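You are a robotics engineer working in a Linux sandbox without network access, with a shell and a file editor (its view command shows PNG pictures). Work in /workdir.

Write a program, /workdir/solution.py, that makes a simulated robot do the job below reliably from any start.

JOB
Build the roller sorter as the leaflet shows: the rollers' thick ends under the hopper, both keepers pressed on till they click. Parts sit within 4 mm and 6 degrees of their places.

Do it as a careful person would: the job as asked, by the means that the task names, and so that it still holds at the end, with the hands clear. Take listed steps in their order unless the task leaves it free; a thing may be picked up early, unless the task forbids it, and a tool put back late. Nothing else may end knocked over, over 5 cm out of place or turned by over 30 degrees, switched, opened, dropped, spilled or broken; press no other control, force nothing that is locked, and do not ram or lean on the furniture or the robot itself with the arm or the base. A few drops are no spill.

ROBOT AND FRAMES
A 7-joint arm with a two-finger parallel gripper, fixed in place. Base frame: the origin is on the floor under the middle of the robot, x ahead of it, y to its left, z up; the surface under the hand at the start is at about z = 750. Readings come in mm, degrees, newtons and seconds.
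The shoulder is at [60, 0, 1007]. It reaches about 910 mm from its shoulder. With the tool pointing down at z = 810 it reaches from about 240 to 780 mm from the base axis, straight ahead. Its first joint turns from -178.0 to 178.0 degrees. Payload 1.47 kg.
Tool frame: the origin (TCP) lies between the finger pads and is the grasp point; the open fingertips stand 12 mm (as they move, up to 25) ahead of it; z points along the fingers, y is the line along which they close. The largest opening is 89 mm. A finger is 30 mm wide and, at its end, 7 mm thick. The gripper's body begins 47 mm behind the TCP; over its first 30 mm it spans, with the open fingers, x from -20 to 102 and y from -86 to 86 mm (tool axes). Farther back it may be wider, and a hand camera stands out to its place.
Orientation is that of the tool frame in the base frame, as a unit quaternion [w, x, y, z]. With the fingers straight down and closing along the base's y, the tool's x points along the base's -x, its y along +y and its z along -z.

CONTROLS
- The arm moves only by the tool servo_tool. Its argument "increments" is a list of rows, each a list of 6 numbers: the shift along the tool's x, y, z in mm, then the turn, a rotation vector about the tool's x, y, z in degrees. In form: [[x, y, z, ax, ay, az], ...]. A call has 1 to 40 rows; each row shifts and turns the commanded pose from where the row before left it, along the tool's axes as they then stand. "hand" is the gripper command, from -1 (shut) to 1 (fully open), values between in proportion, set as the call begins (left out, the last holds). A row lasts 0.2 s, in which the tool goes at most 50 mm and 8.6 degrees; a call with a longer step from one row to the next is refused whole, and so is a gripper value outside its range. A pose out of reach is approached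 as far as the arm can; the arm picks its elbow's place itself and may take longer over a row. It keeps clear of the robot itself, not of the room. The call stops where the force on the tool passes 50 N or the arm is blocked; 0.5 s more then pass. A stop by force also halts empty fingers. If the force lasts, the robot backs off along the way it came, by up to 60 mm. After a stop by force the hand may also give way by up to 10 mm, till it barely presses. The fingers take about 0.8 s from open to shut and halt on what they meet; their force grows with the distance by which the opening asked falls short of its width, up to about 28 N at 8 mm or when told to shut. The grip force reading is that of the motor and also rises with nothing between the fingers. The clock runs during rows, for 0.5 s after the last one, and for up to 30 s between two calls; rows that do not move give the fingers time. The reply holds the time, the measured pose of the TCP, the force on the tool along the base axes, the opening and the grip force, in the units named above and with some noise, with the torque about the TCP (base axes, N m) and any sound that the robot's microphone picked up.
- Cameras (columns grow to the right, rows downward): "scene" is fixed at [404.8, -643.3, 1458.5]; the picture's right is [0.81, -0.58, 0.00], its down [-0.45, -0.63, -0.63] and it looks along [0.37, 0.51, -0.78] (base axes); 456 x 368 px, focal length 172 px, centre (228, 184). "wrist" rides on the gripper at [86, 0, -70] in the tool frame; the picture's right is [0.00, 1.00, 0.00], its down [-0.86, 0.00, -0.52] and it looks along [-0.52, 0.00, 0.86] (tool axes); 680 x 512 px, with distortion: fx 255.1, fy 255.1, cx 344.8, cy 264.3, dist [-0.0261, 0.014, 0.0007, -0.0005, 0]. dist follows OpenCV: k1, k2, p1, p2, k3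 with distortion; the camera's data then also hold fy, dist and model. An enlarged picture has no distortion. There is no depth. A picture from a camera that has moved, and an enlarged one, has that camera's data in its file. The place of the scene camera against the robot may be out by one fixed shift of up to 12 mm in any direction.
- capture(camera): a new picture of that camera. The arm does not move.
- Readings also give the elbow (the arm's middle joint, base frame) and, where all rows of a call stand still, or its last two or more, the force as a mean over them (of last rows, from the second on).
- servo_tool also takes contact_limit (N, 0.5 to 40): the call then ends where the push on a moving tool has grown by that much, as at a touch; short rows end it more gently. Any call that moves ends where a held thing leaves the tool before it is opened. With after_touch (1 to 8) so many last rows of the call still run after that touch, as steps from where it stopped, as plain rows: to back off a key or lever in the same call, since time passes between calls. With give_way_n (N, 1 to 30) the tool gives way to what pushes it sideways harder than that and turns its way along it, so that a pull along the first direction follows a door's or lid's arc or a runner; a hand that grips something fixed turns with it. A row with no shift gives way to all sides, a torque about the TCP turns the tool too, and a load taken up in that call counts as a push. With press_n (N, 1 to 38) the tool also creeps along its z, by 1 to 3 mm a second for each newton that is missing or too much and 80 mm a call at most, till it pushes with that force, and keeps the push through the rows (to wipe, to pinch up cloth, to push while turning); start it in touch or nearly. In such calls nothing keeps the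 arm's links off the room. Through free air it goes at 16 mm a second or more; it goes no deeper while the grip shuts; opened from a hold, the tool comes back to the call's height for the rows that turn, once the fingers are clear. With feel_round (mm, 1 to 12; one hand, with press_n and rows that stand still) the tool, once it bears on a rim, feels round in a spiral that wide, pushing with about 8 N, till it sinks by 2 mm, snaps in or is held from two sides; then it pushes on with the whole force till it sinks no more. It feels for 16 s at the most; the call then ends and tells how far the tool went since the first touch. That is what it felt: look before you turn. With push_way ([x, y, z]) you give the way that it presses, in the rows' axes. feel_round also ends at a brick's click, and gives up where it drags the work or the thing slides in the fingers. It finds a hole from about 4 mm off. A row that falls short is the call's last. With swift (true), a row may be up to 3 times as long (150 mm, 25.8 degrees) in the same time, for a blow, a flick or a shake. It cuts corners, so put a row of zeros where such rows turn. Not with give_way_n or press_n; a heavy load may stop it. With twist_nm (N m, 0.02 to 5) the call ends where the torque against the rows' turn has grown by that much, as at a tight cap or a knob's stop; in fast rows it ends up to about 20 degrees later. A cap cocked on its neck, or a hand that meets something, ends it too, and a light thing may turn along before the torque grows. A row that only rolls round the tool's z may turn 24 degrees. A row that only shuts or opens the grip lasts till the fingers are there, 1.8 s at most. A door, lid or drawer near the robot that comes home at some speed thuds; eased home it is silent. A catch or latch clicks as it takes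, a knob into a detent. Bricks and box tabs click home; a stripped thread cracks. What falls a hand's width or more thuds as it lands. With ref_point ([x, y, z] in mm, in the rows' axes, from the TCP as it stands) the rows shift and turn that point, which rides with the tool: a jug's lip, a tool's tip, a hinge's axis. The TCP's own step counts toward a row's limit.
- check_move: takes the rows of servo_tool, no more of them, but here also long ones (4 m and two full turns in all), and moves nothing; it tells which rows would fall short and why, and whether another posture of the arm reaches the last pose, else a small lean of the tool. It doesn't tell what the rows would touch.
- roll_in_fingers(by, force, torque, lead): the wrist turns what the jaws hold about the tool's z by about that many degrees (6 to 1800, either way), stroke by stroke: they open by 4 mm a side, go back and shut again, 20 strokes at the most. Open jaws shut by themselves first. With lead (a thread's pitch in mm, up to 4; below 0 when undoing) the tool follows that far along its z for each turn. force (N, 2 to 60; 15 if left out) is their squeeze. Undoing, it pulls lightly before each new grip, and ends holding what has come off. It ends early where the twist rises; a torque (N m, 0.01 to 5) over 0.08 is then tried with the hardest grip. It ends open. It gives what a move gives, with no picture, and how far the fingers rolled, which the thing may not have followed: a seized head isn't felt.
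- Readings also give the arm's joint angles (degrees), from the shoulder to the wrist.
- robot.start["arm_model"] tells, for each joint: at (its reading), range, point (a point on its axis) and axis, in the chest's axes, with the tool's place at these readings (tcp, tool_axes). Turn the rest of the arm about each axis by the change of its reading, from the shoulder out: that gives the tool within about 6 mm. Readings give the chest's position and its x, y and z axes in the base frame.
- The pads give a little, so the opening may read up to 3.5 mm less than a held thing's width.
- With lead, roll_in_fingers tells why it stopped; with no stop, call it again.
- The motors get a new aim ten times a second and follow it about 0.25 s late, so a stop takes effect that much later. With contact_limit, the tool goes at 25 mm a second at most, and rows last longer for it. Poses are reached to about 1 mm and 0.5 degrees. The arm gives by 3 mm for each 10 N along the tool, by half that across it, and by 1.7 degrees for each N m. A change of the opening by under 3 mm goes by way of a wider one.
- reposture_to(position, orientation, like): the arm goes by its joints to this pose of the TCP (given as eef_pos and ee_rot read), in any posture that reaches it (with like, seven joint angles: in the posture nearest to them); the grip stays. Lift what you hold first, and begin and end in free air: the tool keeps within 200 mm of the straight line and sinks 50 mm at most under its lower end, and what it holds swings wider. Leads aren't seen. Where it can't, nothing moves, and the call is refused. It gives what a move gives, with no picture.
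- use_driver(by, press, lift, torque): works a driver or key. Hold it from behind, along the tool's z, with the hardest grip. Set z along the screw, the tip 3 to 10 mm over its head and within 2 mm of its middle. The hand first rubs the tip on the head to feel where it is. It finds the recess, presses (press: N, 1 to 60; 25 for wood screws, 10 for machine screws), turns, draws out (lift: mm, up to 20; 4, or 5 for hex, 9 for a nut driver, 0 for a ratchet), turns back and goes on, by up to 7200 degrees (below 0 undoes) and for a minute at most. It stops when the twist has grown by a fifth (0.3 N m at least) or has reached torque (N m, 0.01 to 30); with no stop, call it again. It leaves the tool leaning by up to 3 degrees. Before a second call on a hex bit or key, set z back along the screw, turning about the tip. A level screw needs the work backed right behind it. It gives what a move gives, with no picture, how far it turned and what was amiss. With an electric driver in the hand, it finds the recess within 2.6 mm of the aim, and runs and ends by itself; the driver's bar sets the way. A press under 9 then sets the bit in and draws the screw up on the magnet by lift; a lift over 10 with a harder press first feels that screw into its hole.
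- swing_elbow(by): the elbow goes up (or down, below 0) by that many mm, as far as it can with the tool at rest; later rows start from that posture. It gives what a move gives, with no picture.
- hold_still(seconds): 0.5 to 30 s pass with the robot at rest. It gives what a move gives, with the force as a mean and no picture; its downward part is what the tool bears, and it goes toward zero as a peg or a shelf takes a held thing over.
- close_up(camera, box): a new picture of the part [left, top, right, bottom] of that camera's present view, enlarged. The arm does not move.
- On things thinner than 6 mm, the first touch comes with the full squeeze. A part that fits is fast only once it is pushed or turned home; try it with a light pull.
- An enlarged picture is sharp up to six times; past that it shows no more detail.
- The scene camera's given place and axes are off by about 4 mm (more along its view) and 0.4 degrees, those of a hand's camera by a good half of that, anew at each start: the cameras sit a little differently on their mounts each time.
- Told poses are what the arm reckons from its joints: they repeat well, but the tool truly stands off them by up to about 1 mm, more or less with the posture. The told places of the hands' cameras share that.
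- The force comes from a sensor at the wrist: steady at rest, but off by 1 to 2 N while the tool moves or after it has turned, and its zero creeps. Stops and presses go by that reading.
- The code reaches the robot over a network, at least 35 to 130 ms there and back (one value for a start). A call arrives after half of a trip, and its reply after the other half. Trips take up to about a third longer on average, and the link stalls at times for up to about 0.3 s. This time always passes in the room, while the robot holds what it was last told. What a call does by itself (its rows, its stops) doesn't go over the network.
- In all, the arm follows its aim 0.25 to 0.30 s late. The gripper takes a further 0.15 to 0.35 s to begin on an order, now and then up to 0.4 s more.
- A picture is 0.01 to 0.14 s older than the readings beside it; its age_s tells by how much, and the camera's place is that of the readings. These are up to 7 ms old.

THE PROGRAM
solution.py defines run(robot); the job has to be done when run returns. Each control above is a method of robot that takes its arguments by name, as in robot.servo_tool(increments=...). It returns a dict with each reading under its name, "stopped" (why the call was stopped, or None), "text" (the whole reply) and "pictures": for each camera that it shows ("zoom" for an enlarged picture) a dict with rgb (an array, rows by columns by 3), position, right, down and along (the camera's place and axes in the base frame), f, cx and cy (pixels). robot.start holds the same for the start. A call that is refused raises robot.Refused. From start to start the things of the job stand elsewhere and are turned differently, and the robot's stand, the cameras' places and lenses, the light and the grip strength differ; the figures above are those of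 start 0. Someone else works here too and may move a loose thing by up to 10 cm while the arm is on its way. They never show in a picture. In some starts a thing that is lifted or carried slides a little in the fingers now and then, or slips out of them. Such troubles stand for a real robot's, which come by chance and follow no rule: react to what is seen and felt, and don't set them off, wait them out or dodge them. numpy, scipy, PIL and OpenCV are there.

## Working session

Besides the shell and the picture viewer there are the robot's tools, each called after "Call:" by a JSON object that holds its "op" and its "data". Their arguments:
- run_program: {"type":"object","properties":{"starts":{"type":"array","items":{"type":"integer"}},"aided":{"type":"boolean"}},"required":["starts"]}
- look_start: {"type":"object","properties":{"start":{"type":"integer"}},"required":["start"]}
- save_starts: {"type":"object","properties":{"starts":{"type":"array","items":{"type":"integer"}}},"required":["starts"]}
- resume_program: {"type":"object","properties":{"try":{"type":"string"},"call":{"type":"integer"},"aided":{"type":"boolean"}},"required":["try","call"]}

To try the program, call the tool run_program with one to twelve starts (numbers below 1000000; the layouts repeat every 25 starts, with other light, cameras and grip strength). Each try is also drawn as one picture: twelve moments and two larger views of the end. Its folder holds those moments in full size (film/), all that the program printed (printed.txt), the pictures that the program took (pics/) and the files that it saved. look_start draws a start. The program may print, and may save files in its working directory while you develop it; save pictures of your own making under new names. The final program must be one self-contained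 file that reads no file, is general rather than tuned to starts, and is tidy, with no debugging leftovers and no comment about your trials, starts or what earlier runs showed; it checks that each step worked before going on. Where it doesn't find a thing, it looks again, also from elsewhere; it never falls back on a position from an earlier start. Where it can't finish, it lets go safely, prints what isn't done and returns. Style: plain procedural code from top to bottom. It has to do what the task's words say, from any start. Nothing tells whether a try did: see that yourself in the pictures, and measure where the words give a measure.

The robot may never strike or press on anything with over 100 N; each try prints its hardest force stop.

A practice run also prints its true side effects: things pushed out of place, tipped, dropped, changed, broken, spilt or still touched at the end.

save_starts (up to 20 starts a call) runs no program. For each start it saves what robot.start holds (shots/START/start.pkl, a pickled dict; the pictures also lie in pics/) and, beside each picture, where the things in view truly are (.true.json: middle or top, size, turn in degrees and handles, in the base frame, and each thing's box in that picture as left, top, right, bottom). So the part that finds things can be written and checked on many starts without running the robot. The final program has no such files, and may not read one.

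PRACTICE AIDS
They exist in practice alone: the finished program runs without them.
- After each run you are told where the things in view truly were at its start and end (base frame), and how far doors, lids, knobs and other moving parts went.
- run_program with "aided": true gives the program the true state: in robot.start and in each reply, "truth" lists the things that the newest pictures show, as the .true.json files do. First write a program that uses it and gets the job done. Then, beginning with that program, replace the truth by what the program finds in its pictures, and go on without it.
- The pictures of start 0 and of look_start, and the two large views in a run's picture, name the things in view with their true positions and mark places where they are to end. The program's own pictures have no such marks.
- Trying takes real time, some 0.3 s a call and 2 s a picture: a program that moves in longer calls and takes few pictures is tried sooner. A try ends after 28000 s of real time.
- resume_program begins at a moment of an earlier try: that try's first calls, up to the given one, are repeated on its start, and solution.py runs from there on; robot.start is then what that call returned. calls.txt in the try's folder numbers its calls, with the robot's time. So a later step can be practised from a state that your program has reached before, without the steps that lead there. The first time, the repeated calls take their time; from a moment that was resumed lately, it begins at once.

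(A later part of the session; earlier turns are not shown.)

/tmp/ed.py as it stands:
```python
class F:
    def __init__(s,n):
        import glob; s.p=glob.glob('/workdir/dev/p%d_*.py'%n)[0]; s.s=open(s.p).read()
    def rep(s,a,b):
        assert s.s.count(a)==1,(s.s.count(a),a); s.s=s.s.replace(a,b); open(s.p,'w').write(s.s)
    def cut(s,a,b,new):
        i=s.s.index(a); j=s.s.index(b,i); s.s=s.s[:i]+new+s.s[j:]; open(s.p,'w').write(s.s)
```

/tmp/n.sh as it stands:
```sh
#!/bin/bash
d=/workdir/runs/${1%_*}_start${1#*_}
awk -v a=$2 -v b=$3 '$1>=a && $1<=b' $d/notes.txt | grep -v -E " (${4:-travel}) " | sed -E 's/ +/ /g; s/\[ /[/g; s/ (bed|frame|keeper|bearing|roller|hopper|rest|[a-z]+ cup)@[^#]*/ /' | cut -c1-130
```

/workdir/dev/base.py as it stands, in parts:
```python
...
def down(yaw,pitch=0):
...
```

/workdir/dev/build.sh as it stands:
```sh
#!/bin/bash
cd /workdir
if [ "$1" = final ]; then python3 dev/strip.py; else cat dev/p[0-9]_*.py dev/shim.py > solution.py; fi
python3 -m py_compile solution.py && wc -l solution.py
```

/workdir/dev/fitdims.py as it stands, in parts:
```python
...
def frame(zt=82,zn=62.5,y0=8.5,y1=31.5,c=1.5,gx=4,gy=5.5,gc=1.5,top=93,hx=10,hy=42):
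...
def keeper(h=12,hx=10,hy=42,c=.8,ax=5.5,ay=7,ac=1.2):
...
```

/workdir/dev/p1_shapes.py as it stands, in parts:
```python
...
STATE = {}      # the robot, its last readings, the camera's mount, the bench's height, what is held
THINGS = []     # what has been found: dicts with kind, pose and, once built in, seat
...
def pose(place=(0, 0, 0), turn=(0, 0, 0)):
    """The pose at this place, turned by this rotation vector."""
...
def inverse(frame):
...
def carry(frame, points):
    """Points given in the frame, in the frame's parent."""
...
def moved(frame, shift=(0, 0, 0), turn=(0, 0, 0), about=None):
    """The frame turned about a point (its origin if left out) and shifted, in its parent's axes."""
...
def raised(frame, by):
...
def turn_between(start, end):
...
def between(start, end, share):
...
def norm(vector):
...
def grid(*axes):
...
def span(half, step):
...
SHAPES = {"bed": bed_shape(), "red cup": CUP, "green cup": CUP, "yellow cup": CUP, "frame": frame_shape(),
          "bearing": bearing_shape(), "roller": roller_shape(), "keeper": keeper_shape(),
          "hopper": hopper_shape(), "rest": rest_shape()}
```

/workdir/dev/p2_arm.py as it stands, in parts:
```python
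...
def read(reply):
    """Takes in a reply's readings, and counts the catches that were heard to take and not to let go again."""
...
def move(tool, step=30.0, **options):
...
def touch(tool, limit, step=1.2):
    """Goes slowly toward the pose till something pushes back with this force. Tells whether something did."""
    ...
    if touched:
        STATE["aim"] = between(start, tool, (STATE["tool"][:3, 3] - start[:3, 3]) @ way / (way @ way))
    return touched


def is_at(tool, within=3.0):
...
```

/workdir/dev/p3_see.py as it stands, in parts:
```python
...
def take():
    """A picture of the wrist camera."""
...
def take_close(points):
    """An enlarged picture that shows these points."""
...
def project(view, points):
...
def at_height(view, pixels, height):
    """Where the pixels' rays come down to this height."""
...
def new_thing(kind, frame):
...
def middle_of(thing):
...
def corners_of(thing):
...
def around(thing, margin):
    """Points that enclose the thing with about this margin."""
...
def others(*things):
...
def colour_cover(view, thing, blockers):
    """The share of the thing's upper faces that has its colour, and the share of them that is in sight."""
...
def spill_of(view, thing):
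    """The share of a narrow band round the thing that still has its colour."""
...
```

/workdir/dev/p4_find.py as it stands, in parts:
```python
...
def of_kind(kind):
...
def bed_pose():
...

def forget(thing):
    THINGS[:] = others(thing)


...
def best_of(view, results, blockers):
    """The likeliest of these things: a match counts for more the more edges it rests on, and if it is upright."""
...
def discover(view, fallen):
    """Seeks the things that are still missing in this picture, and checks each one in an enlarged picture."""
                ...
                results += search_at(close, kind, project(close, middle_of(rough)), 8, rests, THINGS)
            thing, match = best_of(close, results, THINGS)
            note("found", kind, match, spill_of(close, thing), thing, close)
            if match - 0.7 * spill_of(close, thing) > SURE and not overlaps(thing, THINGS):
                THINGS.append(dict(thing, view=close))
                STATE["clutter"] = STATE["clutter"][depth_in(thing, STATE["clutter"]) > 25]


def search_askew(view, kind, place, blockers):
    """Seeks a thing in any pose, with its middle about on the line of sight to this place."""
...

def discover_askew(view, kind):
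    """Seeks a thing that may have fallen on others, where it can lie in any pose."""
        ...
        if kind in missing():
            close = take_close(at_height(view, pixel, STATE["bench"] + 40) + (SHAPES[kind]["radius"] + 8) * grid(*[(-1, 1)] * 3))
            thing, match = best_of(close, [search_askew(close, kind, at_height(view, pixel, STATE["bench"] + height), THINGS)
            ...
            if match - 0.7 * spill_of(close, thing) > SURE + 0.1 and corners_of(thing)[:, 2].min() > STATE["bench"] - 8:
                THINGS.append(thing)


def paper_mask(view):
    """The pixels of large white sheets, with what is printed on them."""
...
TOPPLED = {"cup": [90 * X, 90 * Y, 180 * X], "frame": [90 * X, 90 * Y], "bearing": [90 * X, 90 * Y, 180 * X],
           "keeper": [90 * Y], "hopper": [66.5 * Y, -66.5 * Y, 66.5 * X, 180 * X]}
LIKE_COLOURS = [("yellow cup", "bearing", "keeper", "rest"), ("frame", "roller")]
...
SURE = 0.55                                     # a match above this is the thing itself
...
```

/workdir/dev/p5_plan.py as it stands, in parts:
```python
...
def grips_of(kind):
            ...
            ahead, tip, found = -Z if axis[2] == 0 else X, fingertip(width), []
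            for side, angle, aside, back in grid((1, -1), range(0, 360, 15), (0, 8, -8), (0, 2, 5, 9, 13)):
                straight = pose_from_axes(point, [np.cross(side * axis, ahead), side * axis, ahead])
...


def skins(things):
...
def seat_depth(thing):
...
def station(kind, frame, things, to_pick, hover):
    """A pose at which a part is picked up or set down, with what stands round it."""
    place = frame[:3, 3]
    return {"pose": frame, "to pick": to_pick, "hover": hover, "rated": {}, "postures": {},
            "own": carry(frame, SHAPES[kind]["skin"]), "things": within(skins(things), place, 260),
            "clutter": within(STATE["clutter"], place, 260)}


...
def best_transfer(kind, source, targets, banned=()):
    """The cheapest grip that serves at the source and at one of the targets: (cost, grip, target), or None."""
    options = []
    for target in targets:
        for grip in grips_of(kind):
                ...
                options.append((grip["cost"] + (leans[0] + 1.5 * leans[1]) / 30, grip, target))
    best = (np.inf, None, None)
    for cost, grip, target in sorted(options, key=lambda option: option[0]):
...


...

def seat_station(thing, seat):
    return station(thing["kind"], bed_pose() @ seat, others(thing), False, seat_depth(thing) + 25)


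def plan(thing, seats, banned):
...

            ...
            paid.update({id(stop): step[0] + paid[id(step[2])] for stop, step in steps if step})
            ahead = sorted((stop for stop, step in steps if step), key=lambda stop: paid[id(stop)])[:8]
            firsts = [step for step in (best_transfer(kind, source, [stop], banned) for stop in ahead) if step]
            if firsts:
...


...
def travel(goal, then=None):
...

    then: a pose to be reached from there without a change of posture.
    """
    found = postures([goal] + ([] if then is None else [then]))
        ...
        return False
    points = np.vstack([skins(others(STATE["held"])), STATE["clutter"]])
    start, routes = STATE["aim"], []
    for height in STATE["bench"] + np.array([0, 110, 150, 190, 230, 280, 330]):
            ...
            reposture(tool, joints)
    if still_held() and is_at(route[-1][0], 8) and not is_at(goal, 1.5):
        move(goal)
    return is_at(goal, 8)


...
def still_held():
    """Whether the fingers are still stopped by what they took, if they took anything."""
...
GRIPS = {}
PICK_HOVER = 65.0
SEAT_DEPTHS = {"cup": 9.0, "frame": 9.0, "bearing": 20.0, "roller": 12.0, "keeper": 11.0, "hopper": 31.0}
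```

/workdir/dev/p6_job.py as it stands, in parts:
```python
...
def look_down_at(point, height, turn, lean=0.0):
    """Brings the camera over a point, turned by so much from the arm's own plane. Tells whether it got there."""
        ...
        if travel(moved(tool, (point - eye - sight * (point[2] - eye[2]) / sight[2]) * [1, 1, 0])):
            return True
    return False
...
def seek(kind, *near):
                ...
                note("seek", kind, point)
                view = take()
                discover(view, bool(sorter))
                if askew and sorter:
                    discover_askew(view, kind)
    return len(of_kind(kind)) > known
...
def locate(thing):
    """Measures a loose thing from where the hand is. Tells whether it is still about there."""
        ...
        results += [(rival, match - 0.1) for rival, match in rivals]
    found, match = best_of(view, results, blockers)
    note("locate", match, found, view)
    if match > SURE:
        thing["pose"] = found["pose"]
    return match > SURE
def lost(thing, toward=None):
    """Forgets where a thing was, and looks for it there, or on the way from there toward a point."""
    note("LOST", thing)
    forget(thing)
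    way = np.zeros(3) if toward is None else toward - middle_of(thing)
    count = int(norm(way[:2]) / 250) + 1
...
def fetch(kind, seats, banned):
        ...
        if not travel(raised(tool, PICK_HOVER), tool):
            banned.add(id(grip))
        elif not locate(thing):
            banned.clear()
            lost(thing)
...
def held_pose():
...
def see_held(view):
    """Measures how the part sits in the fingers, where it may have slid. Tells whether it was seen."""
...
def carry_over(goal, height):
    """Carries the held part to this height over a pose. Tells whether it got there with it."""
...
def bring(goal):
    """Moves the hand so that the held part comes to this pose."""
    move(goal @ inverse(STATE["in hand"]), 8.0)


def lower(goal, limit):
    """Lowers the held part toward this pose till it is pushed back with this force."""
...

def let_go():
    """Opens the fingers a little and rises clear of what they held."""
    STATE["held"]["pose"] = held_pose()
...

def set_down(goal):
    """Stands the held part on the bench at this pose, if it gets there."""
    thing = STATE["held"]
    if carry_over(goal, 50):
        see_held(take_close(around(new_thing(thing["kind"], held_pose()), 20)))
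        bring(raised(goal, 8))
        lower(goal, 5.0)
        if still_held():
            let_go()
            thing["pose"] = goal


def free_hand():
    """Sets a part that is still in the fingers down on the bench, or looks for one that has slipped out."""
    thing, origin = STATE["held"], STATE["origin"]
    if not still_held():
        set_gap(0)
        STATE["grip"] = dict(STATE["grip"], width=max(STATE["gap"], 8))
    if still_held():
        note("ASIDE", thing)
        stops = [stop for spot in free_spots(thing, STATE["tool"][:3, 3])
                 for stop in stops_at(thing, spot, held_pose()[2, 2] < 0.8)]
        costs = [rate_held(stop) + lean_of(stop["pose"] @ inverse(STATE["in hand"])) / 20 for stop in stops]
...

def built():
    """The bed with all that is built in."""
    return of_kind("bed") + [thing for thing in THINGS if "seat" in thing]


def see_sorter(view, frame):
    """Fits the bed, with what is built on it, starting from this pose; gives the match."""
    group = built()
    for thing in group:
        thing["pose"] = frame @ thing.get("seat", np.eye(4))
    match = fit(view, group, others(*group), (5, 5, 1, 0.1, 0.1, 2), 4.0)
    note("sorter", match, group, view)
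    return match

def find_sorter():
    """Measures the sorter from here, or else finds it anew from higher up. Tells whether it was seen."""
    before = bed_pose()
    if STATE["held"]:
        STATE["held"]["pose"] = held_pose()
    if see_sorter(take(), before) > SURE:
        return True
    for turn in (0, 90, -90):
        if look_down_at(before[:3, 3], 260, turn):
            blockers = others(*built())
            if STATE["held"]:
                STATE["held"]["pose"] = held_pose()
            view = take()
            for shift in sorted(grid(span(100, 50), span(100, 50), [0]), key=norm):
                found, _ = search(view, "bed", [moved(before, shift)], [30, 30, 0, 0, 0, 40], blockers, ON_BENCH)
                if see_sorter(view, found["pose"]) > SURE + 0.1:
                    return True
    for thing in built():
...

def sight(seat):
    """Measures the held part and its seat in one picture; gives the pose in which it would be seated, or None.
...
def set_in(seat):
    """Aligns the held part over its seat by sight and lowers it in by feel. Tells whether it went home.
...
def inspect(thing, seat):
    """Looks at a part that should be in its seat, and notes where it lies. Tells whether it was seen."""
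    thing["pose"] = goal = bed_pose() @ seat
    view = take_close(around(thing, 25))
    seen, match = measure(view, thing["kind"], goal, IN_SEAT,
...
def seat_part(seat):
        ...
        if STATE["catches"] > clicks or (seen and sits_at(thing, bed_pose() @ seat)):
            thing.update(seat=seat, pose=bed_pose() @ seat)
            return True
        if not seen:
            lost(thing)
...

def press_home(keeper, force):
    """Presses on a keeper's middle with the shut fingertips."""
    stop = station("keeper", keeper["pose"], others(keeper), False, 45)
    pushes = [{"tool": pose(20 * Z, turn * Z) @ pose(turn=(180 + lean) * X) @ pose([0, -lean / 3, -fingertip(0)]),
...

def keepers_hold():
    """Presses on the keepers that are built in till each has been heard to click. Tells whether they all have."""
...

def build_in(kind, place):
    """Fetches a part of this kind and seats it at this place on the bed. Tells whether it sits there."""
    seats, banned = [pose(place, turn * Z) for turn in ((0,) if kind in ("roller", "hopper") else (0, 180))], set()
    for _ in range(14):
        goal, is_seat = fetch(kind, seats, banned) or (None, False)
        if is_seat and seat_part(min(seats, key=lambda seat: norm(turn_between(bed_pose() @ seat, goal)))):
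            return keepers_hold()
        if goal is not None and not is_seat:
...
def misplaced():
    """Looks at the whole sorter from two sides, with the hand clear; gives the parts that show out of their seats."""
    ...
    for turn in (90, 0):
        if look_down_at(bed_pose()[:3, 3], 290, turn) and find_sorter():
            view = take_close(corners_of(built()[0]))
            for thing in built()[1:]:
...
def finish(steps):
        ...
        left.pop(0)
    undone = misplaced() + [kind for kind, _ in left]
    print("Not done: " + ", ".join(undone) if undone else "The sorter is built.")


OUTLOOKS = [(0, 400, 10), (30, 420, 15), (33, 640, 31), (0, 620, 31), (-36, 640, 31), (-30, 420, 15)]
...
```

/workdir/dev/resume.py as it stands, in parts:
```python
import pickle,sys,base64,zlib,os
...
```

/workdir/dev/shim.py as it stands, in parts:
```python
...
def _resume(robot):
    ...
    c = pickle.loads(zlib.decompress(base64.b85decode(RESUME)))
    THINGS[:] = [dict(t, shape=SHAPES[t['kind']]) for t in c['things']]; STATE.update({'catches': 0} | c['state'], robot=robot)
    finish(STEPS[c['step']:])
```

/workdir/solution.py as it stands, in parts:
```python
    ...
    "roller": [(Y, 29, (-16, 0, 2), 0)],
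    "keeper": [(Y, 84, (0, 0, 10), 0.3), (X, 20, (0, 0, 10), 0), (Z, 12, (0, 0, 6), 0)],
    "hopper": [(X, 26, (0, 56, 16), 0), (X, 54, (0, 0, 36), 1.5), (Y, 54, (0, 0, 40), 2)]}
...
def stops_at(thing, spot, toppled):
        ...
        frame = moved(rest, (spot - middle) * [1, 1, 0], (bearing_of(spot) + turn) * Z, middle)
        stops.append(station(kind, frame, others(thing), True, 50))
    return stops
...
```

```bash
cd /workdir; cp -r dev /tmp/dev_before_017; python3 - <<'E'
exec(open('/tmp/ed.py').read())
f=F(2)
f.rep('''        STATE["aim"] = between(start, tool, (STATE["tool"][:3, 3] - start[:3, 3]) @ way / (way @ way))''',
'''        STATE["aim"] = between(start, tool, np.clip((STATE["tool"] - start)[:3, 3] @ way / (way @ way + 1e-6), 0, 1))''')

f=F(4)
f.rep('''def forget(thing):''','''def built():
    """The bed with all that is built in."""
    return of_kind("bed") + [thing for thing in THINGS if "seat" in thing]


def forget(thing):''')
f.rep('''            thing, match = best_of(close, results, THINGS)
            note("found"''','''            thing, match = best_of(close, results, THINGS)
            if fallen and match > SURE:
                thing, match = or_askew(close, thing, match, THINGS)
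            note("found"''')
f.rep('''def discover_askew(view, kind):''','''def askew_at(view, kind, pixel, blockers):
    """Seeks a thing that shows at this pixel in any pose, low on the bench or up on the sorter."""
    return best_of(view, [search_askew(view, kind, at_height(view, pixel, STATE["bench"] + height), blockers)
                          for height in (25, 80)], blockers)


def or_askew(view, thing, match, blockers):
    """The thing as it was found; or, if that is a poor match, as it lies askew, if that is a clearly better one."""
    if match - spill_of(view, thing) < 0.75:
        rival, rival_match = askew_at(view, thing["kind"], project(view, middle_of(thing)), blockers)
        note("rival", match, spill_of(view, thing), rival_match, spill_of(view, rival), rival, view)
        if rival_match - spill_of(view, rival) > match - spill_of(view, thing) + 0.1 and above_bench(rival):
            return rival, rival_match
    return thing, match


def above_bench(thing):
    return corners_of(thing)[:, 2].min() > STATE["bench"] - 8


def forget_gone(view):
    """Forgets the loose things whose places are in plain sight and don't show their colour."""
    for thing in others(*built()):
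        cover, in_sight = colour_cover(view, thing, others(thing))
        if in_sight > 0.6 and cover < 0.25 and norm((middle_of(thing) - view["camera"][:3, 3])[:2]) < 300:
            note("GONE", cover, in_sight, thing, view)
            forget(thing)


def discover_askew(view, kind):''')
f.cut('''            close = take_close(at_height(view, pixel, STATE["bench"] + 40)''','''                THINGS.append(thing)


def paper_mask''','''            place = at_height(view, pixel, STATE["bench"] + 40)
            close = take_close(place + (SHAPES[kind]["radius"] + 8) * grid((-1, 1), (-1, 1), (-1, 1)))
            thing, match = askew_at(close, kind, project(close, place), THINGS)
            note("ASKEW", kind, match, spill_of(close, thing), thing, close)
            if match - 0.7 * spill_of(close, thing) > SURE + 0.1 and above_bench(thing):
''')
f.rep('''"keeper": [90 * Y],''','''"keeper": [90 * Y, 180 * Y],''')

f=F(5)
f.rep('''def seat_station(thing, seat):
    return station(thing["kind"], bed_pose() @ seat, others(thing), False, seat_depth(thing) + 25)''',
'''def high_over(seat):
    """How far over its seat a part passes clear of the whole sorter."""
    return POST_HEIGHT + 30 - seat[2, 3]


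def seat_station(thing, seat):
    return station(thing["kind"], bed_pose() @ seat, others(thing), False, high_over(seat))''')
f.rep('''    then: a pose to be reached from there without a change of posture.
''','''    It keeps above the sorter's height wherever someone may have pushed it, and feels its way down.
    then: a pose to be reached from there without a change of posture.
''')
f.rep('''    points = np.vstack([skins(others(STATE["held"])), STATE["clutter"]])
''','''    roof = [carry(bed["pose"], grid(span(245, 30), span(185, 30), [POST_HEIGHT])) for bed in of_kind("bed")]
    points = np.vstack([skins(others(STATE["held"])), STATE["clutter"], *roof])
''')
f.rep('''    if still_held() and is_at(route[-1][0], 8) and not is_at(goal, 1.5):
        move(goal)
''','''    if still_held() and is_at(route[-1][0], 8) and not is_at(goal, 1.5) and touch(goal, 8.0, 5.0):
        note("BUMPED", STATE["tool"][:3, 3], STATE["force"])
        move(route[-1][0])
        return False
''')
f.rep('''PICK_HOVER = 65.0
''','''PICK_HOVER = 65.0
POST_HEIGHT = 134.0
''')

f=F(6)
f.cut('''def built():''','''def see_sorter''','')
f.rep('''                view = take()
                discover(view, bool(sorter))
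''','''                view = take()
                forget_gone(view)
                discover(view, bool(sorter))
''')
f.rep('''    found, match = best_of(view, results, blockers)
    note("locate"''','''    found, match = best_of(view, results, blockers)
    if match > SURE - 0.15:
        found, match = or_askew(view, found, match, blockers)
    note("locate"''')
f.rep('''    """Forgets where a thing was, and looks for it there, or on the way from there toward a point."""
    note("LOST", thing)
    forget(thing)
''','''    """Forgets where a thing was, checks the sorter, and looks for the thing there or on the way toward a point."""
    note("LOST", thing)
    look_at_sorter(0)
    forget(thing)
''')
f.rep('''            banned.add(id(grip))
        elif not locate(thing):''','''            banned.add(id(grip))
            lost(thing)
        elif not locate(thing):''')
f.rep('''    """Moves the hand so that the held part comes to this pose."""
    move(goal @ inverse(STATE["in hand"]), 8.0)
''','''    """Moves the hand so that the held part comes to this pose. Tells whether nothing was in its way."""
    return not touch(goal @ inverse(STATE["in hand"]), 8.0, 5.0)
''')
f.cut('''def set_down(goal):''','''def free_hand''','''def set_down(goal):
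    """Stands the held part on the bench at this pose; if something is in the way there, it keeps it."""
    thing = STATE["held"]
    if carry_over(goal, 50):
        see_held(take_close(around(new_thing(thing["kind"], held_pose()), 20)))
        if bring(raised(goal, 8)):
            lower(goal, 5.0)
        if still_held() and held_pose()[2, 3] < goal[2, 3] + 6:
            let_go()
            thing["pose"] = goal
        elif still_held():
            note("OCCUPIED", held_pose()[2, 3] - goal[2, 3])
            move(raised(STATE["aim"], 50), 10.0)
    if STATE["held"] and still_held():
        STATE["bare"] = STATE["bare"][np.linalg.norm(STATE["bare"] - goal[:3, 3], axis=1) > 80]


''')
f.rep('''        note("ASIDE", thing)
''','''        note("ASIDE", thing)
        look_at_sorter(0)
''')
f.rep('''def sight(seat):''','''def look_at_sorter(turn):
    """Goes over the sorter and measures it. Tells whether it was seen."""
    return look_down_at(bed_pose()[:3, 3], 290, turn) and find_sorter()


def come_over(seat):
    """Brings the held part close over its seat, looking from high up and from there whether the sorter has moved."""
    for _ in range(4):
        if not (carry_over(bed_pose() @ seat, high_over(seat)) and find_sorter()):
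            return False
        goal = bed_pose() @ seat
        if (is_at(raised(goal, high_over(seat)) @ inverse(STATE["in hand"]), 10)
                and bring(raised(goal, seat_depth(STATE["held"]) + 25)) and see_sorter(take(), bed_pose()) > SURE):
            return True
    return False


def sight(seat):''')
f.rep('''    group = built()
    for thing in group:
        thing["pose"] = frame @ thing.get("seat", np.eye(4))
''','''    group = built()
    for thing in group:
        thing["pose"] = frame @ thing.get("seat", np.eye(4))
    if STATE["held"]:
        STATE["held"]["pose"] = held_pose()
''')
f.cut('''    before = bed_pose()
    if STATE["held"]:''','''            for shift in sorted(''','''    before = bed_pose()
    if see_sorter(take(), before) > SURE:
        return True
    for turn in (0, 90, -90):
        if look_down_at(before[:3, 3], 260, turn):
            view, blockers = take(), others(*built())
            if see_sorter(view, before) > SURE + 0.1:
                return True
''')
f.rep('''                if see_sorter(view, found["pose"]) > SURE + 0.1:
''','''                if norm(turn_between(before, found["pose"])) < 90 and see_sorter(view, found["pose"]) > SURE + 0.1:
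''')
f.cut('''        goal = bed_pose() @ seat
        if not carry_over(goal, seat_depth(thing) + 25)''','''        let_go()
        seen = inspect''','''        if not (come_over(seat) and set_in(seat)):
            return False
''')
f.rep('''            thing.update(seat=seat, pose=bed_pose() @ seat)
            return True
''','''            thing.update(seat=seat, pose=bed_pose() @ seat)
            return thing["kind"] != "keeper" or clicks_home(thing)
''')
f.cut('''def press_home(keeper, force):''','''    stop = station("keeper"''','''def press_home(keeper, force):
    """Presses on a keeper's middle with the shut fingertips."""
''')
f.cut('''def keepers_hold():''','''def build_in''','''def clicks_home(keeper):
    """Presses on a keeper that sits on its frame till it has been heard to click. Tells whether it has.

    Its two faces look alike, but it catches only one way up: one that stays silent is noted as upside down.
    """
    wanted = len([thing for thing in built() if thing["kind"] == "keeper"])
    for force in (12.0, 25.0):
        if STATE["catches"] < wanted:
            press_home(keeper, force)
    if STATE["catches"] < wanted:
        note("FLIP", keeper)
        keeper["pose"] = bed_pose() @ keeper.pop("seat") @ pose(12 * Z, 180 * Y)
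    return "seat" in keeper


''')
f.rep('''    for _ in range(14):''','''    for _ in range(20):''')
f.rep('''            return keepers_hold()''','''            return True''')
f.rep('''        if look_down_at(bed_pose()[:3, 3], 290, turn) and find_sorter():
            view = take_close(corners_of(built()[0]))''','''        if look_at_sorter(turn):
            view = take_close(corners_of(built()[0]))''')
f.rep('''    undone = misplaced() + [kind for kind, _ in left]
''','''    undone = misplaced() + [kind for kind, _ in left]
    if STATE["catches"] < 2 and "keeper" not in undone:
        undone.append("keeper")
''')
E
dev/build.sh; python3 dev/resume.py 016_162 11
```

```text
1867 solution.py
1867 solution.py
{40: 0, 60: 1, 80: 2, 100: 3, 120: 4, 142: 5, 164: 6, 192: 7, 214: 8, 235: 9, 256: 10, 276: 11}
call 276 /workdir/runs/016_start162
```

```bash
cd /workdir; python3 - <<'E'
p='dev/shim.py'; s=open(p).read()
s=s.replace("robot=robot)\n    finish(","robot=robot)\n    if 'joint angles' in robot.start: read(robot.start); STATE['aim'] = STATE['tool']\n    finish(")
open(p,'w').write(s)
E
python3 dev/resume.py 016_162 11; sed -n 288,294p runs/016_start162/calls.txt | cut -c1-150
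```

```text
1868 solution.py
{40: 0, 60: 1, 80: 2, 100: 3, 120: 4, 142: 5, 164: 6, 192: 7, 214: 8, 235: 9, 256: 10, 276: 11}
call 276 /workdir/runs/016_start162
288 436.3 s servo_tool
289 437.9 s servo_tool
290 439.7 s reposture_to
291 439.8 s capture
292 440.7 s close_up
293 444.0 s reposture_to
294 444.1 s close_up
```

Call:
{"op": "resume_program", "data": {"try": "016_start162", "call": 290, "aided": true}}

```text
start 162: the program ran to its end; ended at 1507 s after 548 calls; force stops 0; side effects: none; picture: runs/017_start162/film.png
truly, at the start (base frame, mm): sorter bed middle [563.0, 4.0, 817.0], turned 1.0 degrees; red catch cup middle [487.0, -363.0, 771.0], turned 119.0 degrees; green catch cup middle [455.0, -148.0, 771.0], turned 87.0 degrees; yellow catch cup middle [643.0, -350.0, 771.0], turned -16.0 degrees; end frame middle [534.0, 272.0, 796.0], turned -110.0 degrees; bronze bearing middle [419.0, 338.0, 760.0], turned 118.0 degrees; bronze bearing middle [622.0, 126.0, 760.0], turned 124.0 degrees; end frame middle [502.0, 327.0, 796.0], turned -97.0 degrees; bronze bearing middle [536.0, 191.0, 760.0], turned 71.0 degrees; bronze bearing middle [577.0, 455.0, 760.0], turned 2.0 degrees; stepped roller middle [674.0, -140.0, 773.0], turned 80.0 degrees; stepped roller middle [663.0, -201.0, 773.0], turned 80.0 degrees; blue hopper middle [746.0, 337.0, 772.0], turned -29.0 degrees; orange keeper middle [627.0, 331.0, 756.0], turned 151.0 degrees; orange keeper middle [734.0, 171.0, 756.0], turned 85.0 degrees; roller rest middle [675.0, -171.0, 763.0], turned -10.0 degrees
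truly, at the end (base frame, mm): sorter bed middle [563.0, 4.0, 817.0], turned 1.0 degrees; red catch cup middle [501.0, 4.0, 779.0], turned 0.0 degrees; green catch cup middle [563.0, 4.0, 779.0], turned -180.0 degrees; yellow catch cup middle [626.0, 5.0, 779.0], turned 1.0 degrees; end frame middle [452.0, 2.0, 804.0], turned 1.0 degrees; bronze bearing middle [676.0, 25.0, 830.0], turned -179.0 degrees; bronze bearing middle [452.0, -18.0, 830.0], turned 1.0 degrees; end frame middle [676.0, 5.0, 805.0], turned -179.0 degrees; bronze bearing middle [452.0, 23.0, 830.0], turned -179.0 degrees; bronze bearing middle [676.0, -16.0, 830.0], turned -179.0 degrees; stepped roller middle [558.0, 24.0, 833.0], turned 91.0 degrees; stepped roller middle [557.0, -17.0, 833.0], turned 91.0 degrees; blue hopper middle [746.0, 337.0, 772.0], turned -29.0 degrees; orange keeper middle [455.0, -108.0, 765.0], turned -26.0 degrees; orange keeper middle [452.0, 2.0, 846.0], turned -179.0 degrees; roller rest middle [675.0, -171.0, 763.0], turned -10.0 degrees
truly, parts that move: second cardboard box left flap turns from -90 (shut) to 60 (open) degrees: 7 at the start, 7 to 7 on the way, 7 at the end
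Not done: bearing, bearing, frame, keeper, keeper, hopper
calls 548 cpu 351 4 LOST keeper|40 PRESSED -8.95 [-0.2|46 PRESSED -8.85 [|48 FLIP keeper|48 NO PLAN keeper|48 NO PLAN keeper|48 LOST keeper|53 NO PLAN keeper|53 NO PLAN keeper|53 LOST keeper|86 ASKEW keeper 0.77|89 ASKEW keeper 0.75|92 ASKEW keeper 0.89|95 ASKEW keeper 0.66|98 ASKEW keeper 0.86|103 ASKEW keeper 0.89|103 NO PLAN keeper|103 NO PLAN keeper|103 LOST keeper|109 NO PLAN keeper|109 NO PLAN keeper|109 LOST keeper|142 ASKEW keeper 0.92|142 NO PLAN keeper|167 ASIDE keeper|176 NO PLAN keeper|185 MISSED keeper|186 NO PLAN keeper|190 LOST keeper|197 NO PLAN keeper|223 ASIDE keeper|232 NO PLAN keeper|259 ASI
```

```bash
cd /workdir; /tmp/n.sh 017_162 0 240 "travel|seek|sorter|seat" | head -120
```

```text
0 STEP keeper (-112, 0, 90)
0 plan keeper 84 0.01 0.31 True [733.99 170.06 772.18]
4 locate 0.17 #0
4 LOST 
11 found keeper 0.77 0.00 #2
11 plan keeper 84 0.02 0.30 True [708.61 216.83 772.72]
14 locate 0.98 #3
17 down [0.12 0.27 0.44] [-0.1 0. 0.1]
18 shut 84.00 84 [0.2 -0.1 0.8]
19 lifted 84.00 [0. -0.1 -0.3]
26 held 0.95 [0.05 0.05 0.11] [-0.07 -0.11 0.06] #6
26 off [-0.25 -0.15 35.33] [0.03 0.13 0.1 ]
28 held 0.98 [0.1 -0.2 0.16] [-0.04 -0.11 0.04] #8
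28 off [0.3 -0.11 14.78] [-0.01 0.2 0.07]
30 lowered -0.12 [-2.3 0.2 1.2] 0
31 held 0.98 [0.18 0.1 0.16] [0. -0.09 0. ] #10
31 off [0.65 -0.28 -0.38] [-0.05 0.31 0.27]
34 after 0.99 [0.39 -0.21 -0.05] [-0.05 0.48 -0.08] #12
40 PRESSED -8.95 [-0.2 0.1 0.6] 0
46 PRESSED -8.85 [0.2 -0.2 1.3] 0
48 FLIP 
48 NO PLAN 
48 NO PLAN 
48 LOST 
53 found keeper 0.94 0.00 #14
53 NO PLAN 
53 NO PLAN 
53 LOST 
78 found keeper 0.31 0.04 #16
86 ASKEW keeper 0.77 0.28 #17
89 ASKEW keeper 0.75 0.29 #18
92 ASKEW keeper 0.89 0.30 #19
95 ASKEW keeper 0.66 0.27 #20
98 ASKEW keeper 0.86 0.30 #21
103 ASKEW keeper 0.89 0.31 #22
103 NO PLAN 
103 NO PLAN 
103 LOST 
109 found keeper 0.93 0.00 #24
109 NO PLAN 
109 NO PLAN 
109 LOST 
135 found keeper 0.30 0.04 #26
142 ASKEW keeper 0.92 0.26 #27
142 NO PLAN 
142 plan keeper 84 0.27 0.33 True [628.01 330.74 772.7 ]
145 locate 0.98 #28
148 down [0.13 -0.06 0.77] [0.2 0. -0.3]
149 shut 84.00 84 [-0.1 -0.1 0.7]
150 lifted 84.00 [0.1 0.1 -0.5]
167 ASIDE 
172 held 0.98 [-0.08 0.17 0.01] [-0.04 -0.11 0.04] #38
174 lowered 0.27 [-0.1 -0.2 0.5] 0
176 NO PLAN 
176 plan keeper 84 0.00 0.46 True [590. 190. 772.09]
180 locate 0.99 #39
183 down [-0.03 -0.17 1.16] [-0.1 0.3 -0.1]
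184 shut 70.00 84 [-0.1 0.2 0. ]
185 MISSED 
186 NO PLAN 
186 plan keeper 84 0.02 0.46 True [590.77 190.33 769.26]
190 locate -0.10 #40
190 LOST 
197 found keeper 0.89 0.00 #42
197 NO PLAN 
197 plan keeper 84 0.10 0.46 True [639.53 254.55 772.76]
200 locate 0.99 #43
203 down [0.09 -0.14 0.06] [-0.1 0.1 0. ]
204 shut 84.00 84 [-0.4 0. 0.5]
205 lifted 84.00 [-0.2 0.3 -0.4]
223 ASIDE 
228 held 0.98 [-0.12 -0.15 -0.04] [-0.04 -0.13 0.04] #53
230 lowered 0.11 [0.3 0.1 0.6] 0
232 NO PLAN 
232 plan keeper 84 0.00 0.52 True [590. 190. 772.09]
236 locate 0.99 #54
239 down [0.06 -0.15 0.79] [0. -0.1 0. ]
240 shut 84.00 84 [-0.2 0.1 0.4]
```

View /workdir/runs/017_start162/film.png

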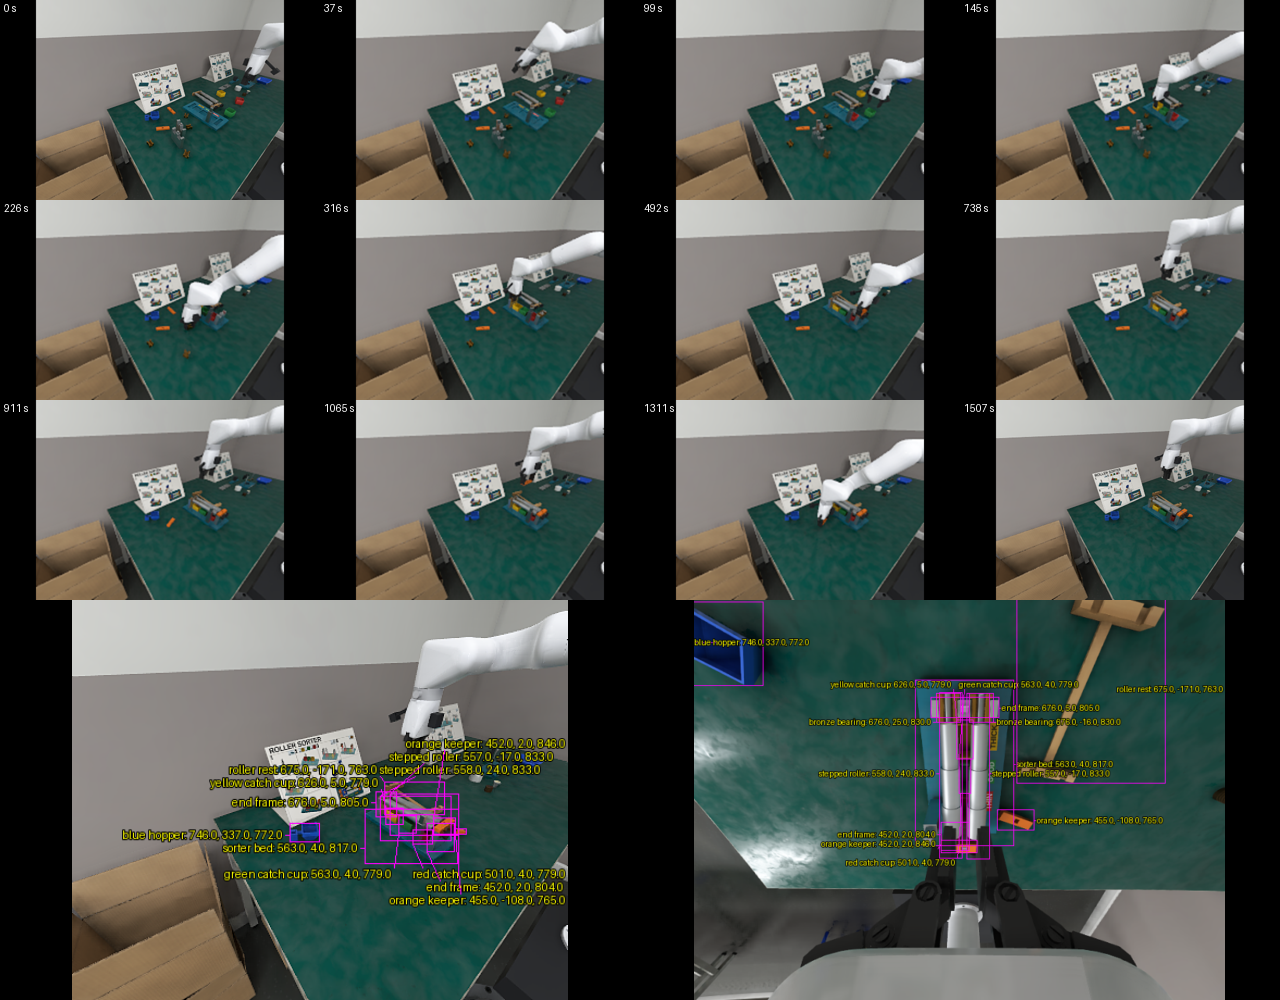

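```bash
cd /workdir; export OMP_NUM_THREADS=1; python3 - <<'E'
exec(open('/tmp/ed.py').read())
f=F(5)
f.rep('''    "keeper": [(Y, 84, (0, 0, 10), 0.3), (X, 20, (0, 0, 10), 0), (Z, 12, (0, 0, 6), 0)],''',
'''    "keeper": [(Y, 84, (0, 0, 10), 0.3), (X, 20, (0, 0, 10), 0), (Z, 12, (0, 0, 6), 0),
               (Y, 84, (0, 0, 2), 0.4), (X, 20, (0, 0, 2), 0.1)],''')
E
dev/build.sh
cat > /tmp/flip.py <<'E'
import sys,pickle,time,glob
sys.path.insert(0,'/workdir'); import solution as S, numpy as np
from solution import *
for d in sorted(glob.glob('/workdir/runs/01[46]_*')):
  C=pickle.load(open(d+'/log.pkl','rb'))['checkpoints']
  for k,v in C.items():
    c=pickle.loads(v)
    if c['step'] not in (11,12): continue
    THINGS[:]=[dict(t,shape=SHAPES[t['kind']]) for t in c['things']]; STATE.update(c['state'])
    kind,place=STEPS[c['step']]; seats=[pose(place,t*Z) for t in (0,180)]
    th=[t for t in of_kind('keeper') if 'seat' not in t][0]
    th['pose']=bed_pose()@seats[0]@pose(12*Z,180*Y)
    out=[]; t0=time.time()
    for i in range(6):
        p=plan(th,seats,set())
        if p is None: out.append('NONE'); break
        g,goal,fin=p
        out.append(f"w{g['width']} {lean_of(th['pose']@g['tool']):.0f}>{lean_of(goal@g['tool']):.0f} up{goal[2,2]:.0f}")
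        th['pose']=goal
        if fin: break
    print(d[-12:],c['step'],out,round(time.time()-t0))
E
python3 /tmp/flip.py
```

```text
1869 solution.py
014_start156 11 ['NONE'] 14
014_start156 12 ['NONE'] 13
014_start157 11 ['NONE'] 16
014_start157 12 ['NONE'] 14
014_start158 11 ['NONE'] 12
014_start158 12 ['NONE'] 12
014_start159 11 ['NONE'] 12
014_start159 12 ['NONE'] 11
016_start160 11 ['NONE'] 9
016_start160 12 ['NONE'] 9
016_start162 11 ['NONE'] 7
016_start176 11 ['NONE'] 9
016_start176 12 ['NONE'] 8
016_start177 11 ['NONE'] 8
016_start177 12 ['NONE'] 8
016_start179 11 ['NONE'] 8
016_start179 12 ['NONE'] 8
```

```bash
cd /workdir; export OMP_NUM_THREADS=1; python3 - <<'E'
exec(open('/tmp/ed.py').read())
f=F(5)
f.rep('''            ahead = sorted((stop for stop, step in steps if step), key=lambda stop: paid[id(stop)])[:8]
''','''            ahead = [stop for stop, step in steps if step]
''')
E
dev/build.sh; python3 /tmp/flip.py
```

```text
1869 solution.py
014_start156 11 ['w84 30>60 up0', 'w84 60>30 up1'] 5
014_start156 12 ['w84 30>60 up0', 'w84 60>30 up1'] 6
014_start157 11 ['w84 30>60 up0', 'w12 0>0 up0', 'w84 60>30 up1'] 11
014_start157 12 ['w84 30>60 up0', 'w12 0>0 up0', 'w84 60>30 up1'] 6
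014_start158 11 ['NONE'] 10
014_start158 12 ['w84 30>60 up0', 'w12 0>0 up0', 'w84 60>30 up1'] 9
014_start159 11 ['w84 30>60 up0', 'w84 60>30 up1'] 6
014_start159 12 ['w84 30>60 up0', 'w12 0>0 up0', 'w84 60>30 up1'] 9
016_start160 11 ['w84 30>60 up0', 'w84 60>30 up1'] 5
016_start160 12 ['w84 30>60 up0', 'w84 60>30 up1'] 5
016_start162 11 ['w84 30>60 up0', 'w84 60>30 up1'] 6
016_start176 11 ['NONE'] 10
016_start176 12 ['w84 30>60 up0', 'w12 0>0 up0', 'w12 0>0 up0', 'w12 0>0 up0', 'w12 0>0 up0', 'w12 0>0 up0'] 16
016_start177 11 ['w84 30>60 up0', 'w12 0>0 up0', 'w84 60>30 up1'] 9
016_start177 12 ['w84 30>60 up0', 'w84 60>30 up1'] 5
016_start179 11 ['w84 30>60 up0', 'w84 60>30 up1'] 6
016_start179 12 ['w84 30>60 up0', 'w12 0>0 up0', 'w84 60>30 up1'] 11
```

```bash
cd /workdir; export OMP_NUM_THREADS=1; python3 - <<'E'
exec(open('/tmp/ed.py').read())
f=F(5)
f.rep('''others(thing), True, 50))''','''others(thing), True, PICK_HOVER))''')
E
dev/build.sh
cat > /tmp/flip2.py <<'E'
import sys,pickle,time,glob
sys.path.insert(0,'/workdir'); import solution as S, numpy as np
from solution import *
for d,st in [('014_start158',11),('016_start176',11),('016_start176',12)]:
  C=pickle.load(open('/workdir/runs/'+d+'/log.pkl','rb'))['checkpoints']
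  c=[pickle.loads(v) for v in C.values() if pickle.loads(v)['step']==st][0]
  THINGS[:]=[dict(t,shape=SHAPES[t['kind']]) for t in c['things']]; STATE.update(c['state'])
  kind,place=STEPS[c['step']]; seats=[pose(place,t*Z) for t in (0,180)]
  th=[t for t in of_kind('keeper') if 'seat' not in t][0]
  th['pose']=bed_pose()@seats[0]@pose(12*Z,180*Y)
  src=station(kind,th['pose'],others(th),True,PICK_HOVER); goals=[seat_station(th,s) for s in seats]
  from collections import Counter
  def ok(stop): return Counter((g['width'],round(lean_of(stop['pose']@g['tool'])/15)*15) for g in grips_of(kind) if lean_of(stop['pose']@g['tool'])<63 and abs((stop['pose']@g['tool'])[2,1])<.35 and np.isfinite(rate(stop,g)))
  print(d,th['pose'][:3,3],'src',dict(ok(src))); print(' goal',dict(ok(goals[0])))
  for spot in free_spots(th,goals[0]['pose'][:3,3]):
    stops=stops_at(th,spot,True); print(' spot',spot)
    for up in sorted({tuple(np.rint(s['pose'][2,:3])+0) for s in stops}):
        print('   ',up,dict(sum((ok(s) for s in stops if tuple(np.rint(s['pose'][2,:3])+0)==up),Counter())))
    break
E
python3 /tmp/flip2.py | sed 's/np.float64//g'
```

```text
1869 solution.py
014_start158 [418.14 -62.84 853.5 ] src {(84, 30): 18, (84, 15): 38, (84, 0): 30, (20, 15): 8, (20, 60): 4, (20, 45): 3, (20, 30): 4}
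 goal {(84, 0): 22, (84, 15): 42, (84, 30): 14, (20, 30): 4, (20, 45): 3, (20, 60): 4}
 spot [460. 120. 756.]
    ((-1.0), (0.0), (0.0)) {(84, 30): 250, (84, 15): 516, (84, 0): 464, (84, 45): 60, (84, 60): 40, (12, 0): 218, (12, 15): 216, (12, 30): 148, (12, 45): 36, (12, 60): 24}
    ((0.0), (0.0), (-1.0)) {(84, 30): 56, (84, 15): 158, (84, 0): 240, (20, 15): 186, (20, 0): 220, (20, 30): 58, (84, 45): 12, (84, 60): 10, (20, 45): 12, (20, 60): 8}
    ((0.0), (0.0), (1.0)) {(84, 0): 176, (84, 15): 146, (84, 45): 12, (84, 60): 10, (20, 0): 220, (20, 15): 92, (20, 60): 8, (84, 30): 28}
    ((1.0), (0.0), (0.0)) {(84, 30): 250, (84, 15): 516, (84, 0): 464, (84, 45): 60, (84, 60): 40, (12, 30): 148, (12, 15): 216, (12, 0): 218, (12, 45): 36, (12, 60): 24}
016_start176 [665.76 -80.08 852.5 ] src {(84, 15): 48, (84, 0): 30, (84, 30): 8, (20, 15): 8, (20, 60): 4, (20, 45): 3, (20, 30): 4}
 goal {(84, 0): 22, (84, 15): 46, (84, 30): 6, (20, 30): 4, (20, 45): 3, (20, 60): 4}
 spot [620. 110. 756.]
    ((-1.0), (0.0), (0.0)) {(84, 30): 258, (84, 15): 544, (84, 0): 464, (84, 45): 50, (12, 0): 240, (12, 15): 224, (12, 30): 136, (12, 45): 30, (12, 60): 12, (84, 60): 16}
    ((0.0), (0.0), (-1.0)) {(84, 30): 58, (84, 15): 160, (84, 0): 240, (20, 30): 54, (20, 15): 192, (20, 0): 240, (84, 45): 10, (20, 45): 10, (20, 60): 4, (84, 60): 4}
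    ((0.0), (0.0), (1.0)) {(84, 0): 176, (84, 15): 160, (84, 45): 10, (20, 0): 240, (20, 15): 96, (20, 60): 4, (84, 30): 28, (84, 60): 4}
    ((1.0), (0.0), (0.0)) {(84, 30): 258, (84, 15): 544, (84, 0): 464, (84, 45): 50, (12, 30): 136, (12, 15): 224, (12, 0): 240, (12, 45): 30, (12, 60): 12, (84, 60): 16}
016_start176 [442.15 -79.19 852.24] src {(84, 30): 31, (84, 15): 40, (84, 0): 30, (84, 45): 3, (20, 45): 10, (20, 30): 8, (20, 15): 30, (20, 0): 14, (84, 60): 2, (20, 60): 8}
 goal {(84, 0): 22, (84, 15): 43, (84, 30): 27, (84, 45): 3, (84, 60): 2, (20, 0): 14, (20, 15): 16, (20, 30): 4, (20, 45): 8, (20, 60): 8}
 spot [440. 110. 756.]
    ((-1.0), (0.0), (0.0)) {(84, 30): 282, (84, 15): 544, (84, 0): 444, (84, 45): 70, (84, 60): 36, (12, 0): 226, (12, 15): 224, (12, 30): 160, (12, 45): 42, (12, 60): 36}
    ((0.0), (0.0), (-1.0)) {(84, 30): 62, (84, 15): 160, (84, 0): 220, (20, 30): 64, (20, 15): 192, (20, 0): 230, (84, 45): 14, (84, 60): 8, (20, 45): 14, (20, 60): 12}
    ((0.0), (0.0), (1.0)) {(84, 0): 160, (84, 15): 160, (84, 45): 14, (84, 60): 8, (20, 0): 230, (20, 15): 96, (20, 60): 12, (84, 30): 30}
    ((1.0), (0.0), (0.0)) {(84, 30): 282, (84, 15): 544, (84, 0): 444, (84, 45): 70, (84, 60): 36, (12, 30): 160, (12, 15): 224, (12, 0): 226, (12, 45): 42, (12, 60): 36}
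```

```bash
cd /workdir; export OMP_NUM_THREADS=1; cat >> /tmp/flip2.py <<'E'
  ahead,paid=goals,{id(g):0. for g in goals}
  for _ in range(4):
    steps = [(stop, best_transfer(kind, stop, ahead)) for stop in stops if id(stop) not in paid]
    paid.update({id(stop): step[0] + paid[id(step[2])] for stop, step in steps if step})
    ahead = [stop for stop, step in steps if step]
    print('  level',dict(Counter(tuple(np.rint(s['pose'][2,:3]).astype(int).tolist()) for s in ahead)), sum(bool(best_transfer(kind, src, [s])) for s in ahead))
E
python3 /tmp/flip2.py | grep -E "level|src" | cut -c1-100; python3 /tmp/flip.py
```

```text
014_start158 [418.14 -62.84 853.5 ] src {(84, 30): 18, (84, 15): 38, (84, 0): 30, (20, 15): 8, (20, 
  level {(0, 0, 1): 8} 0
  level {} 0
  level {} 0
  level {} 0
016_start176 [665.76 -80.08 852.5 ] src {(84, 15): 48, (84, 0): 30, (84, 30): 8, (20, 15): 8, (20, 6
  level {(0, 0, 1): 8} 0
  level {} 0
  level {} 0
  level {} 0
016_start176 [442.15 -79.19 852.24] src {(84, 30): 31, (84, 15): 40, (84, 0): 30, (84, 45): 3, (20, 
  level {(0, 0, 1): 8, (-1, 0, 0): 4, (1, 0, 0): 4} 4
  level {(-1, 0, 0): 4, (1, 0, 0): 4} 8
  level {} 0
  level {} 0
014_start156 11 ['w84 30>60 up0', 'w84 60>30 up1'] 6
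014_start156 12 ['w84 30>60 up0', 'w84 60>30 up1'] 7
014_start157 11 ['w84 30>60 up0', 'w12 0>0 up0', 'w84 60>30 up1'] 13
014_start157 12 ['w84 30>60 up0', 'w12 0>0 up0', 'w84 60>30 up1'] 14
014_start158 11 ['NONE'] 16
014_start158 12 ['w84 30>60 up0', 'w12 0>0 up0', 'w84 60>30 up1'] 14
014_start159 11 ['w84 30>60 up0', 'w84 60>30 up1'] 7
014_start159 12 ['w84 30>60 up0', 'w12 0>0 up0', 'w84 60>30 up1'] 14
016_start160 11 ['w84 30>60 up0', 'w84 60>30 up1'] 8
016_start160 12 ['w84 30>60 up0', 'w84 60>30 up1'] 5
016_start162 11 ['w84 30>60 up0', 'w84 60>30 up1'] 4
016_start176 11 ['NONE'] 12
016_start176 12 ['w84 30>60 up0', 'w12 0>0 up0', 'w84 60>30 up1'] 9
016_start177 11 ['w84 30>60 up0', 'w12 0>0 up0', 'w84 60>30 up1'] 10
016_start177 12 ['w84 30>60 up0', 'w84 60>30 up1'] 4
016_start179 11 ['w84 30>60 up0', 'w84 60>30 up1'] 5
016_start179 12 ['w84 30>60 up0', 'w12 0>0 up0', 'w84 60>30 up1'] 8
```

```bash
cd /workdir; export OMP_NUM_THREADS=1; python3 - <<'E'
exec(open('/tmp/ed.py').read())
f=F(5)
f.rep('''            for side, angle, aside, back in grid((1, -1), range(0, 360, 15), (0, 8, -8), (0, 2, 5, 9, 13)):''',
'''            offsets = (span(9, 3), (0, 2, 5, 7, 9, 11, 13)) if kind == "keeper" else ((0, 8, -8), (0, 2, 5, 9, 13))
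            for side, angle, aside, back in grid((1, -1), range(0, 360, 15), *offsets):''')
f.cut('''    options = []
    for target in targets:''','''    best = (np.inf, None, None)''','''    grips, options = grips_of(kind), []
    for target in targets:
        costs = source["leans"] / 30 + target["leans"] / 20
        options += [(grips[k]["cost"] + costs[k], grips[k], target) for k in np.flatnonzero(np.isfinite(costs))
                    if id(grips[k]) not in banned]
''')
f.rep('''    place = frame[:3, 3]
    return {"pose": frame, "to pick": to_pick, "hover": hover, "rated": {}, "postures": {},
''','''    place, up = frame[:3, 3], frame[2, :3] @ np.array([grip["tool"][:3, :3] for grip in grips_of(kind)])
    leans = np.where((abs(up[:, 1]) < 0.35) & (up[:, 2] < -0.45), np.degrees(np.arccos(np.clip(-up[:, 2], -1, 1))), np.inf)
    return {"pose": frame, "to pick": to_pick, "hover": hover, "leans": leans, "rated": {}, "postures": {},
''')
E
dev/build.sh; python3 /tmp/flip2.py | grep -E "level|src" | cut -c1-100; python3 /tmp/flip.py
```

```text
1869 solution.py
014_start158 [418.14 -62.84 853.5 ] src {(84, 30): 59, (84, 15): 119, (84, 0): 112, (20, 15): 16, (2
  level {(0, 0, 1): 8, (-1, 0, 0): 5, (1, 0, 0): 5} 2
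  level {(-1, 0, 0): 3, (1, 0, 0): 3} 3
  level {} 0
  level {} 0
016_start176 [665.76 -80.08 852.5 ] src {(84, 15): 152, (84, 0): 112, (84, 30): 18, (20, 15): 16, (2
  level {(0, 0, 1): 8} 0
  level {} 0
  level {} 0
  level {} 0
016_start176 [442.15 -79.19 852.24] src {(84, 30): 103, (84, 15): 158, (84, 0): 112, (84, 45): 8, (2
  level {(0, 0, 1): 8, (-1, 0, 0): 4, (1, 0, 0): 4} 3
  level {(-1, 0, 0): 4, (1, 0, 0): 4} 8
  level {} 0
  level {} 0
014_start156 11 ['w84 60>30 up0', 'w84 60>30 up1'] 9
014_start156 12 ['w84 60>30 up0', 'w84 60>30 up1'] 9
014_start157 11 ['w84 30>60 up0', 'w12 0>0 up0', 'w84 60>30 up1'] 8
014_start157 12 ['w84 60>30 up0', 'w84 60>30 up1'] 6
014_start158 11 ['NONE'] 12
014_start158 12 ['w84 30>60 up0', 'w12 0>0 up0', 'w84 60>30 up1'] 13
014_start159 11 ['w84 60>30 up0', 'w84 60>30 up1'] 9
014_start159 12 ['w84 60>30 up0', 'w84 60>30 up1'] 6
016_start160 11 ['w84 60>30 up0', 'w84 60>30 up1'] 12
016_start160 12 ['w84 30>60 up0', 'w84 60>30 up1'] 10
016_start162 11 ['w84 30>60 up0', 'w84 60>30 up1'] 7
016_start176 11 ['NONE'] 4
016_start176 12 ['w84 60>30 up0', 'w84 60>30 up1'] 8
016_start177 11 ['w84 60>30 up0', 'w84 60>30 up1'] 9
016_start177 12 ['w84 30>60 up0', 'w84 60>30 up1'] 8
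016_start179 11 ['w84 60>30 up0', 'w84 60>30 up1'] 8
016_start179 12 ['w84 60>30 up0', 'w84 60>30 up1'] 5
```

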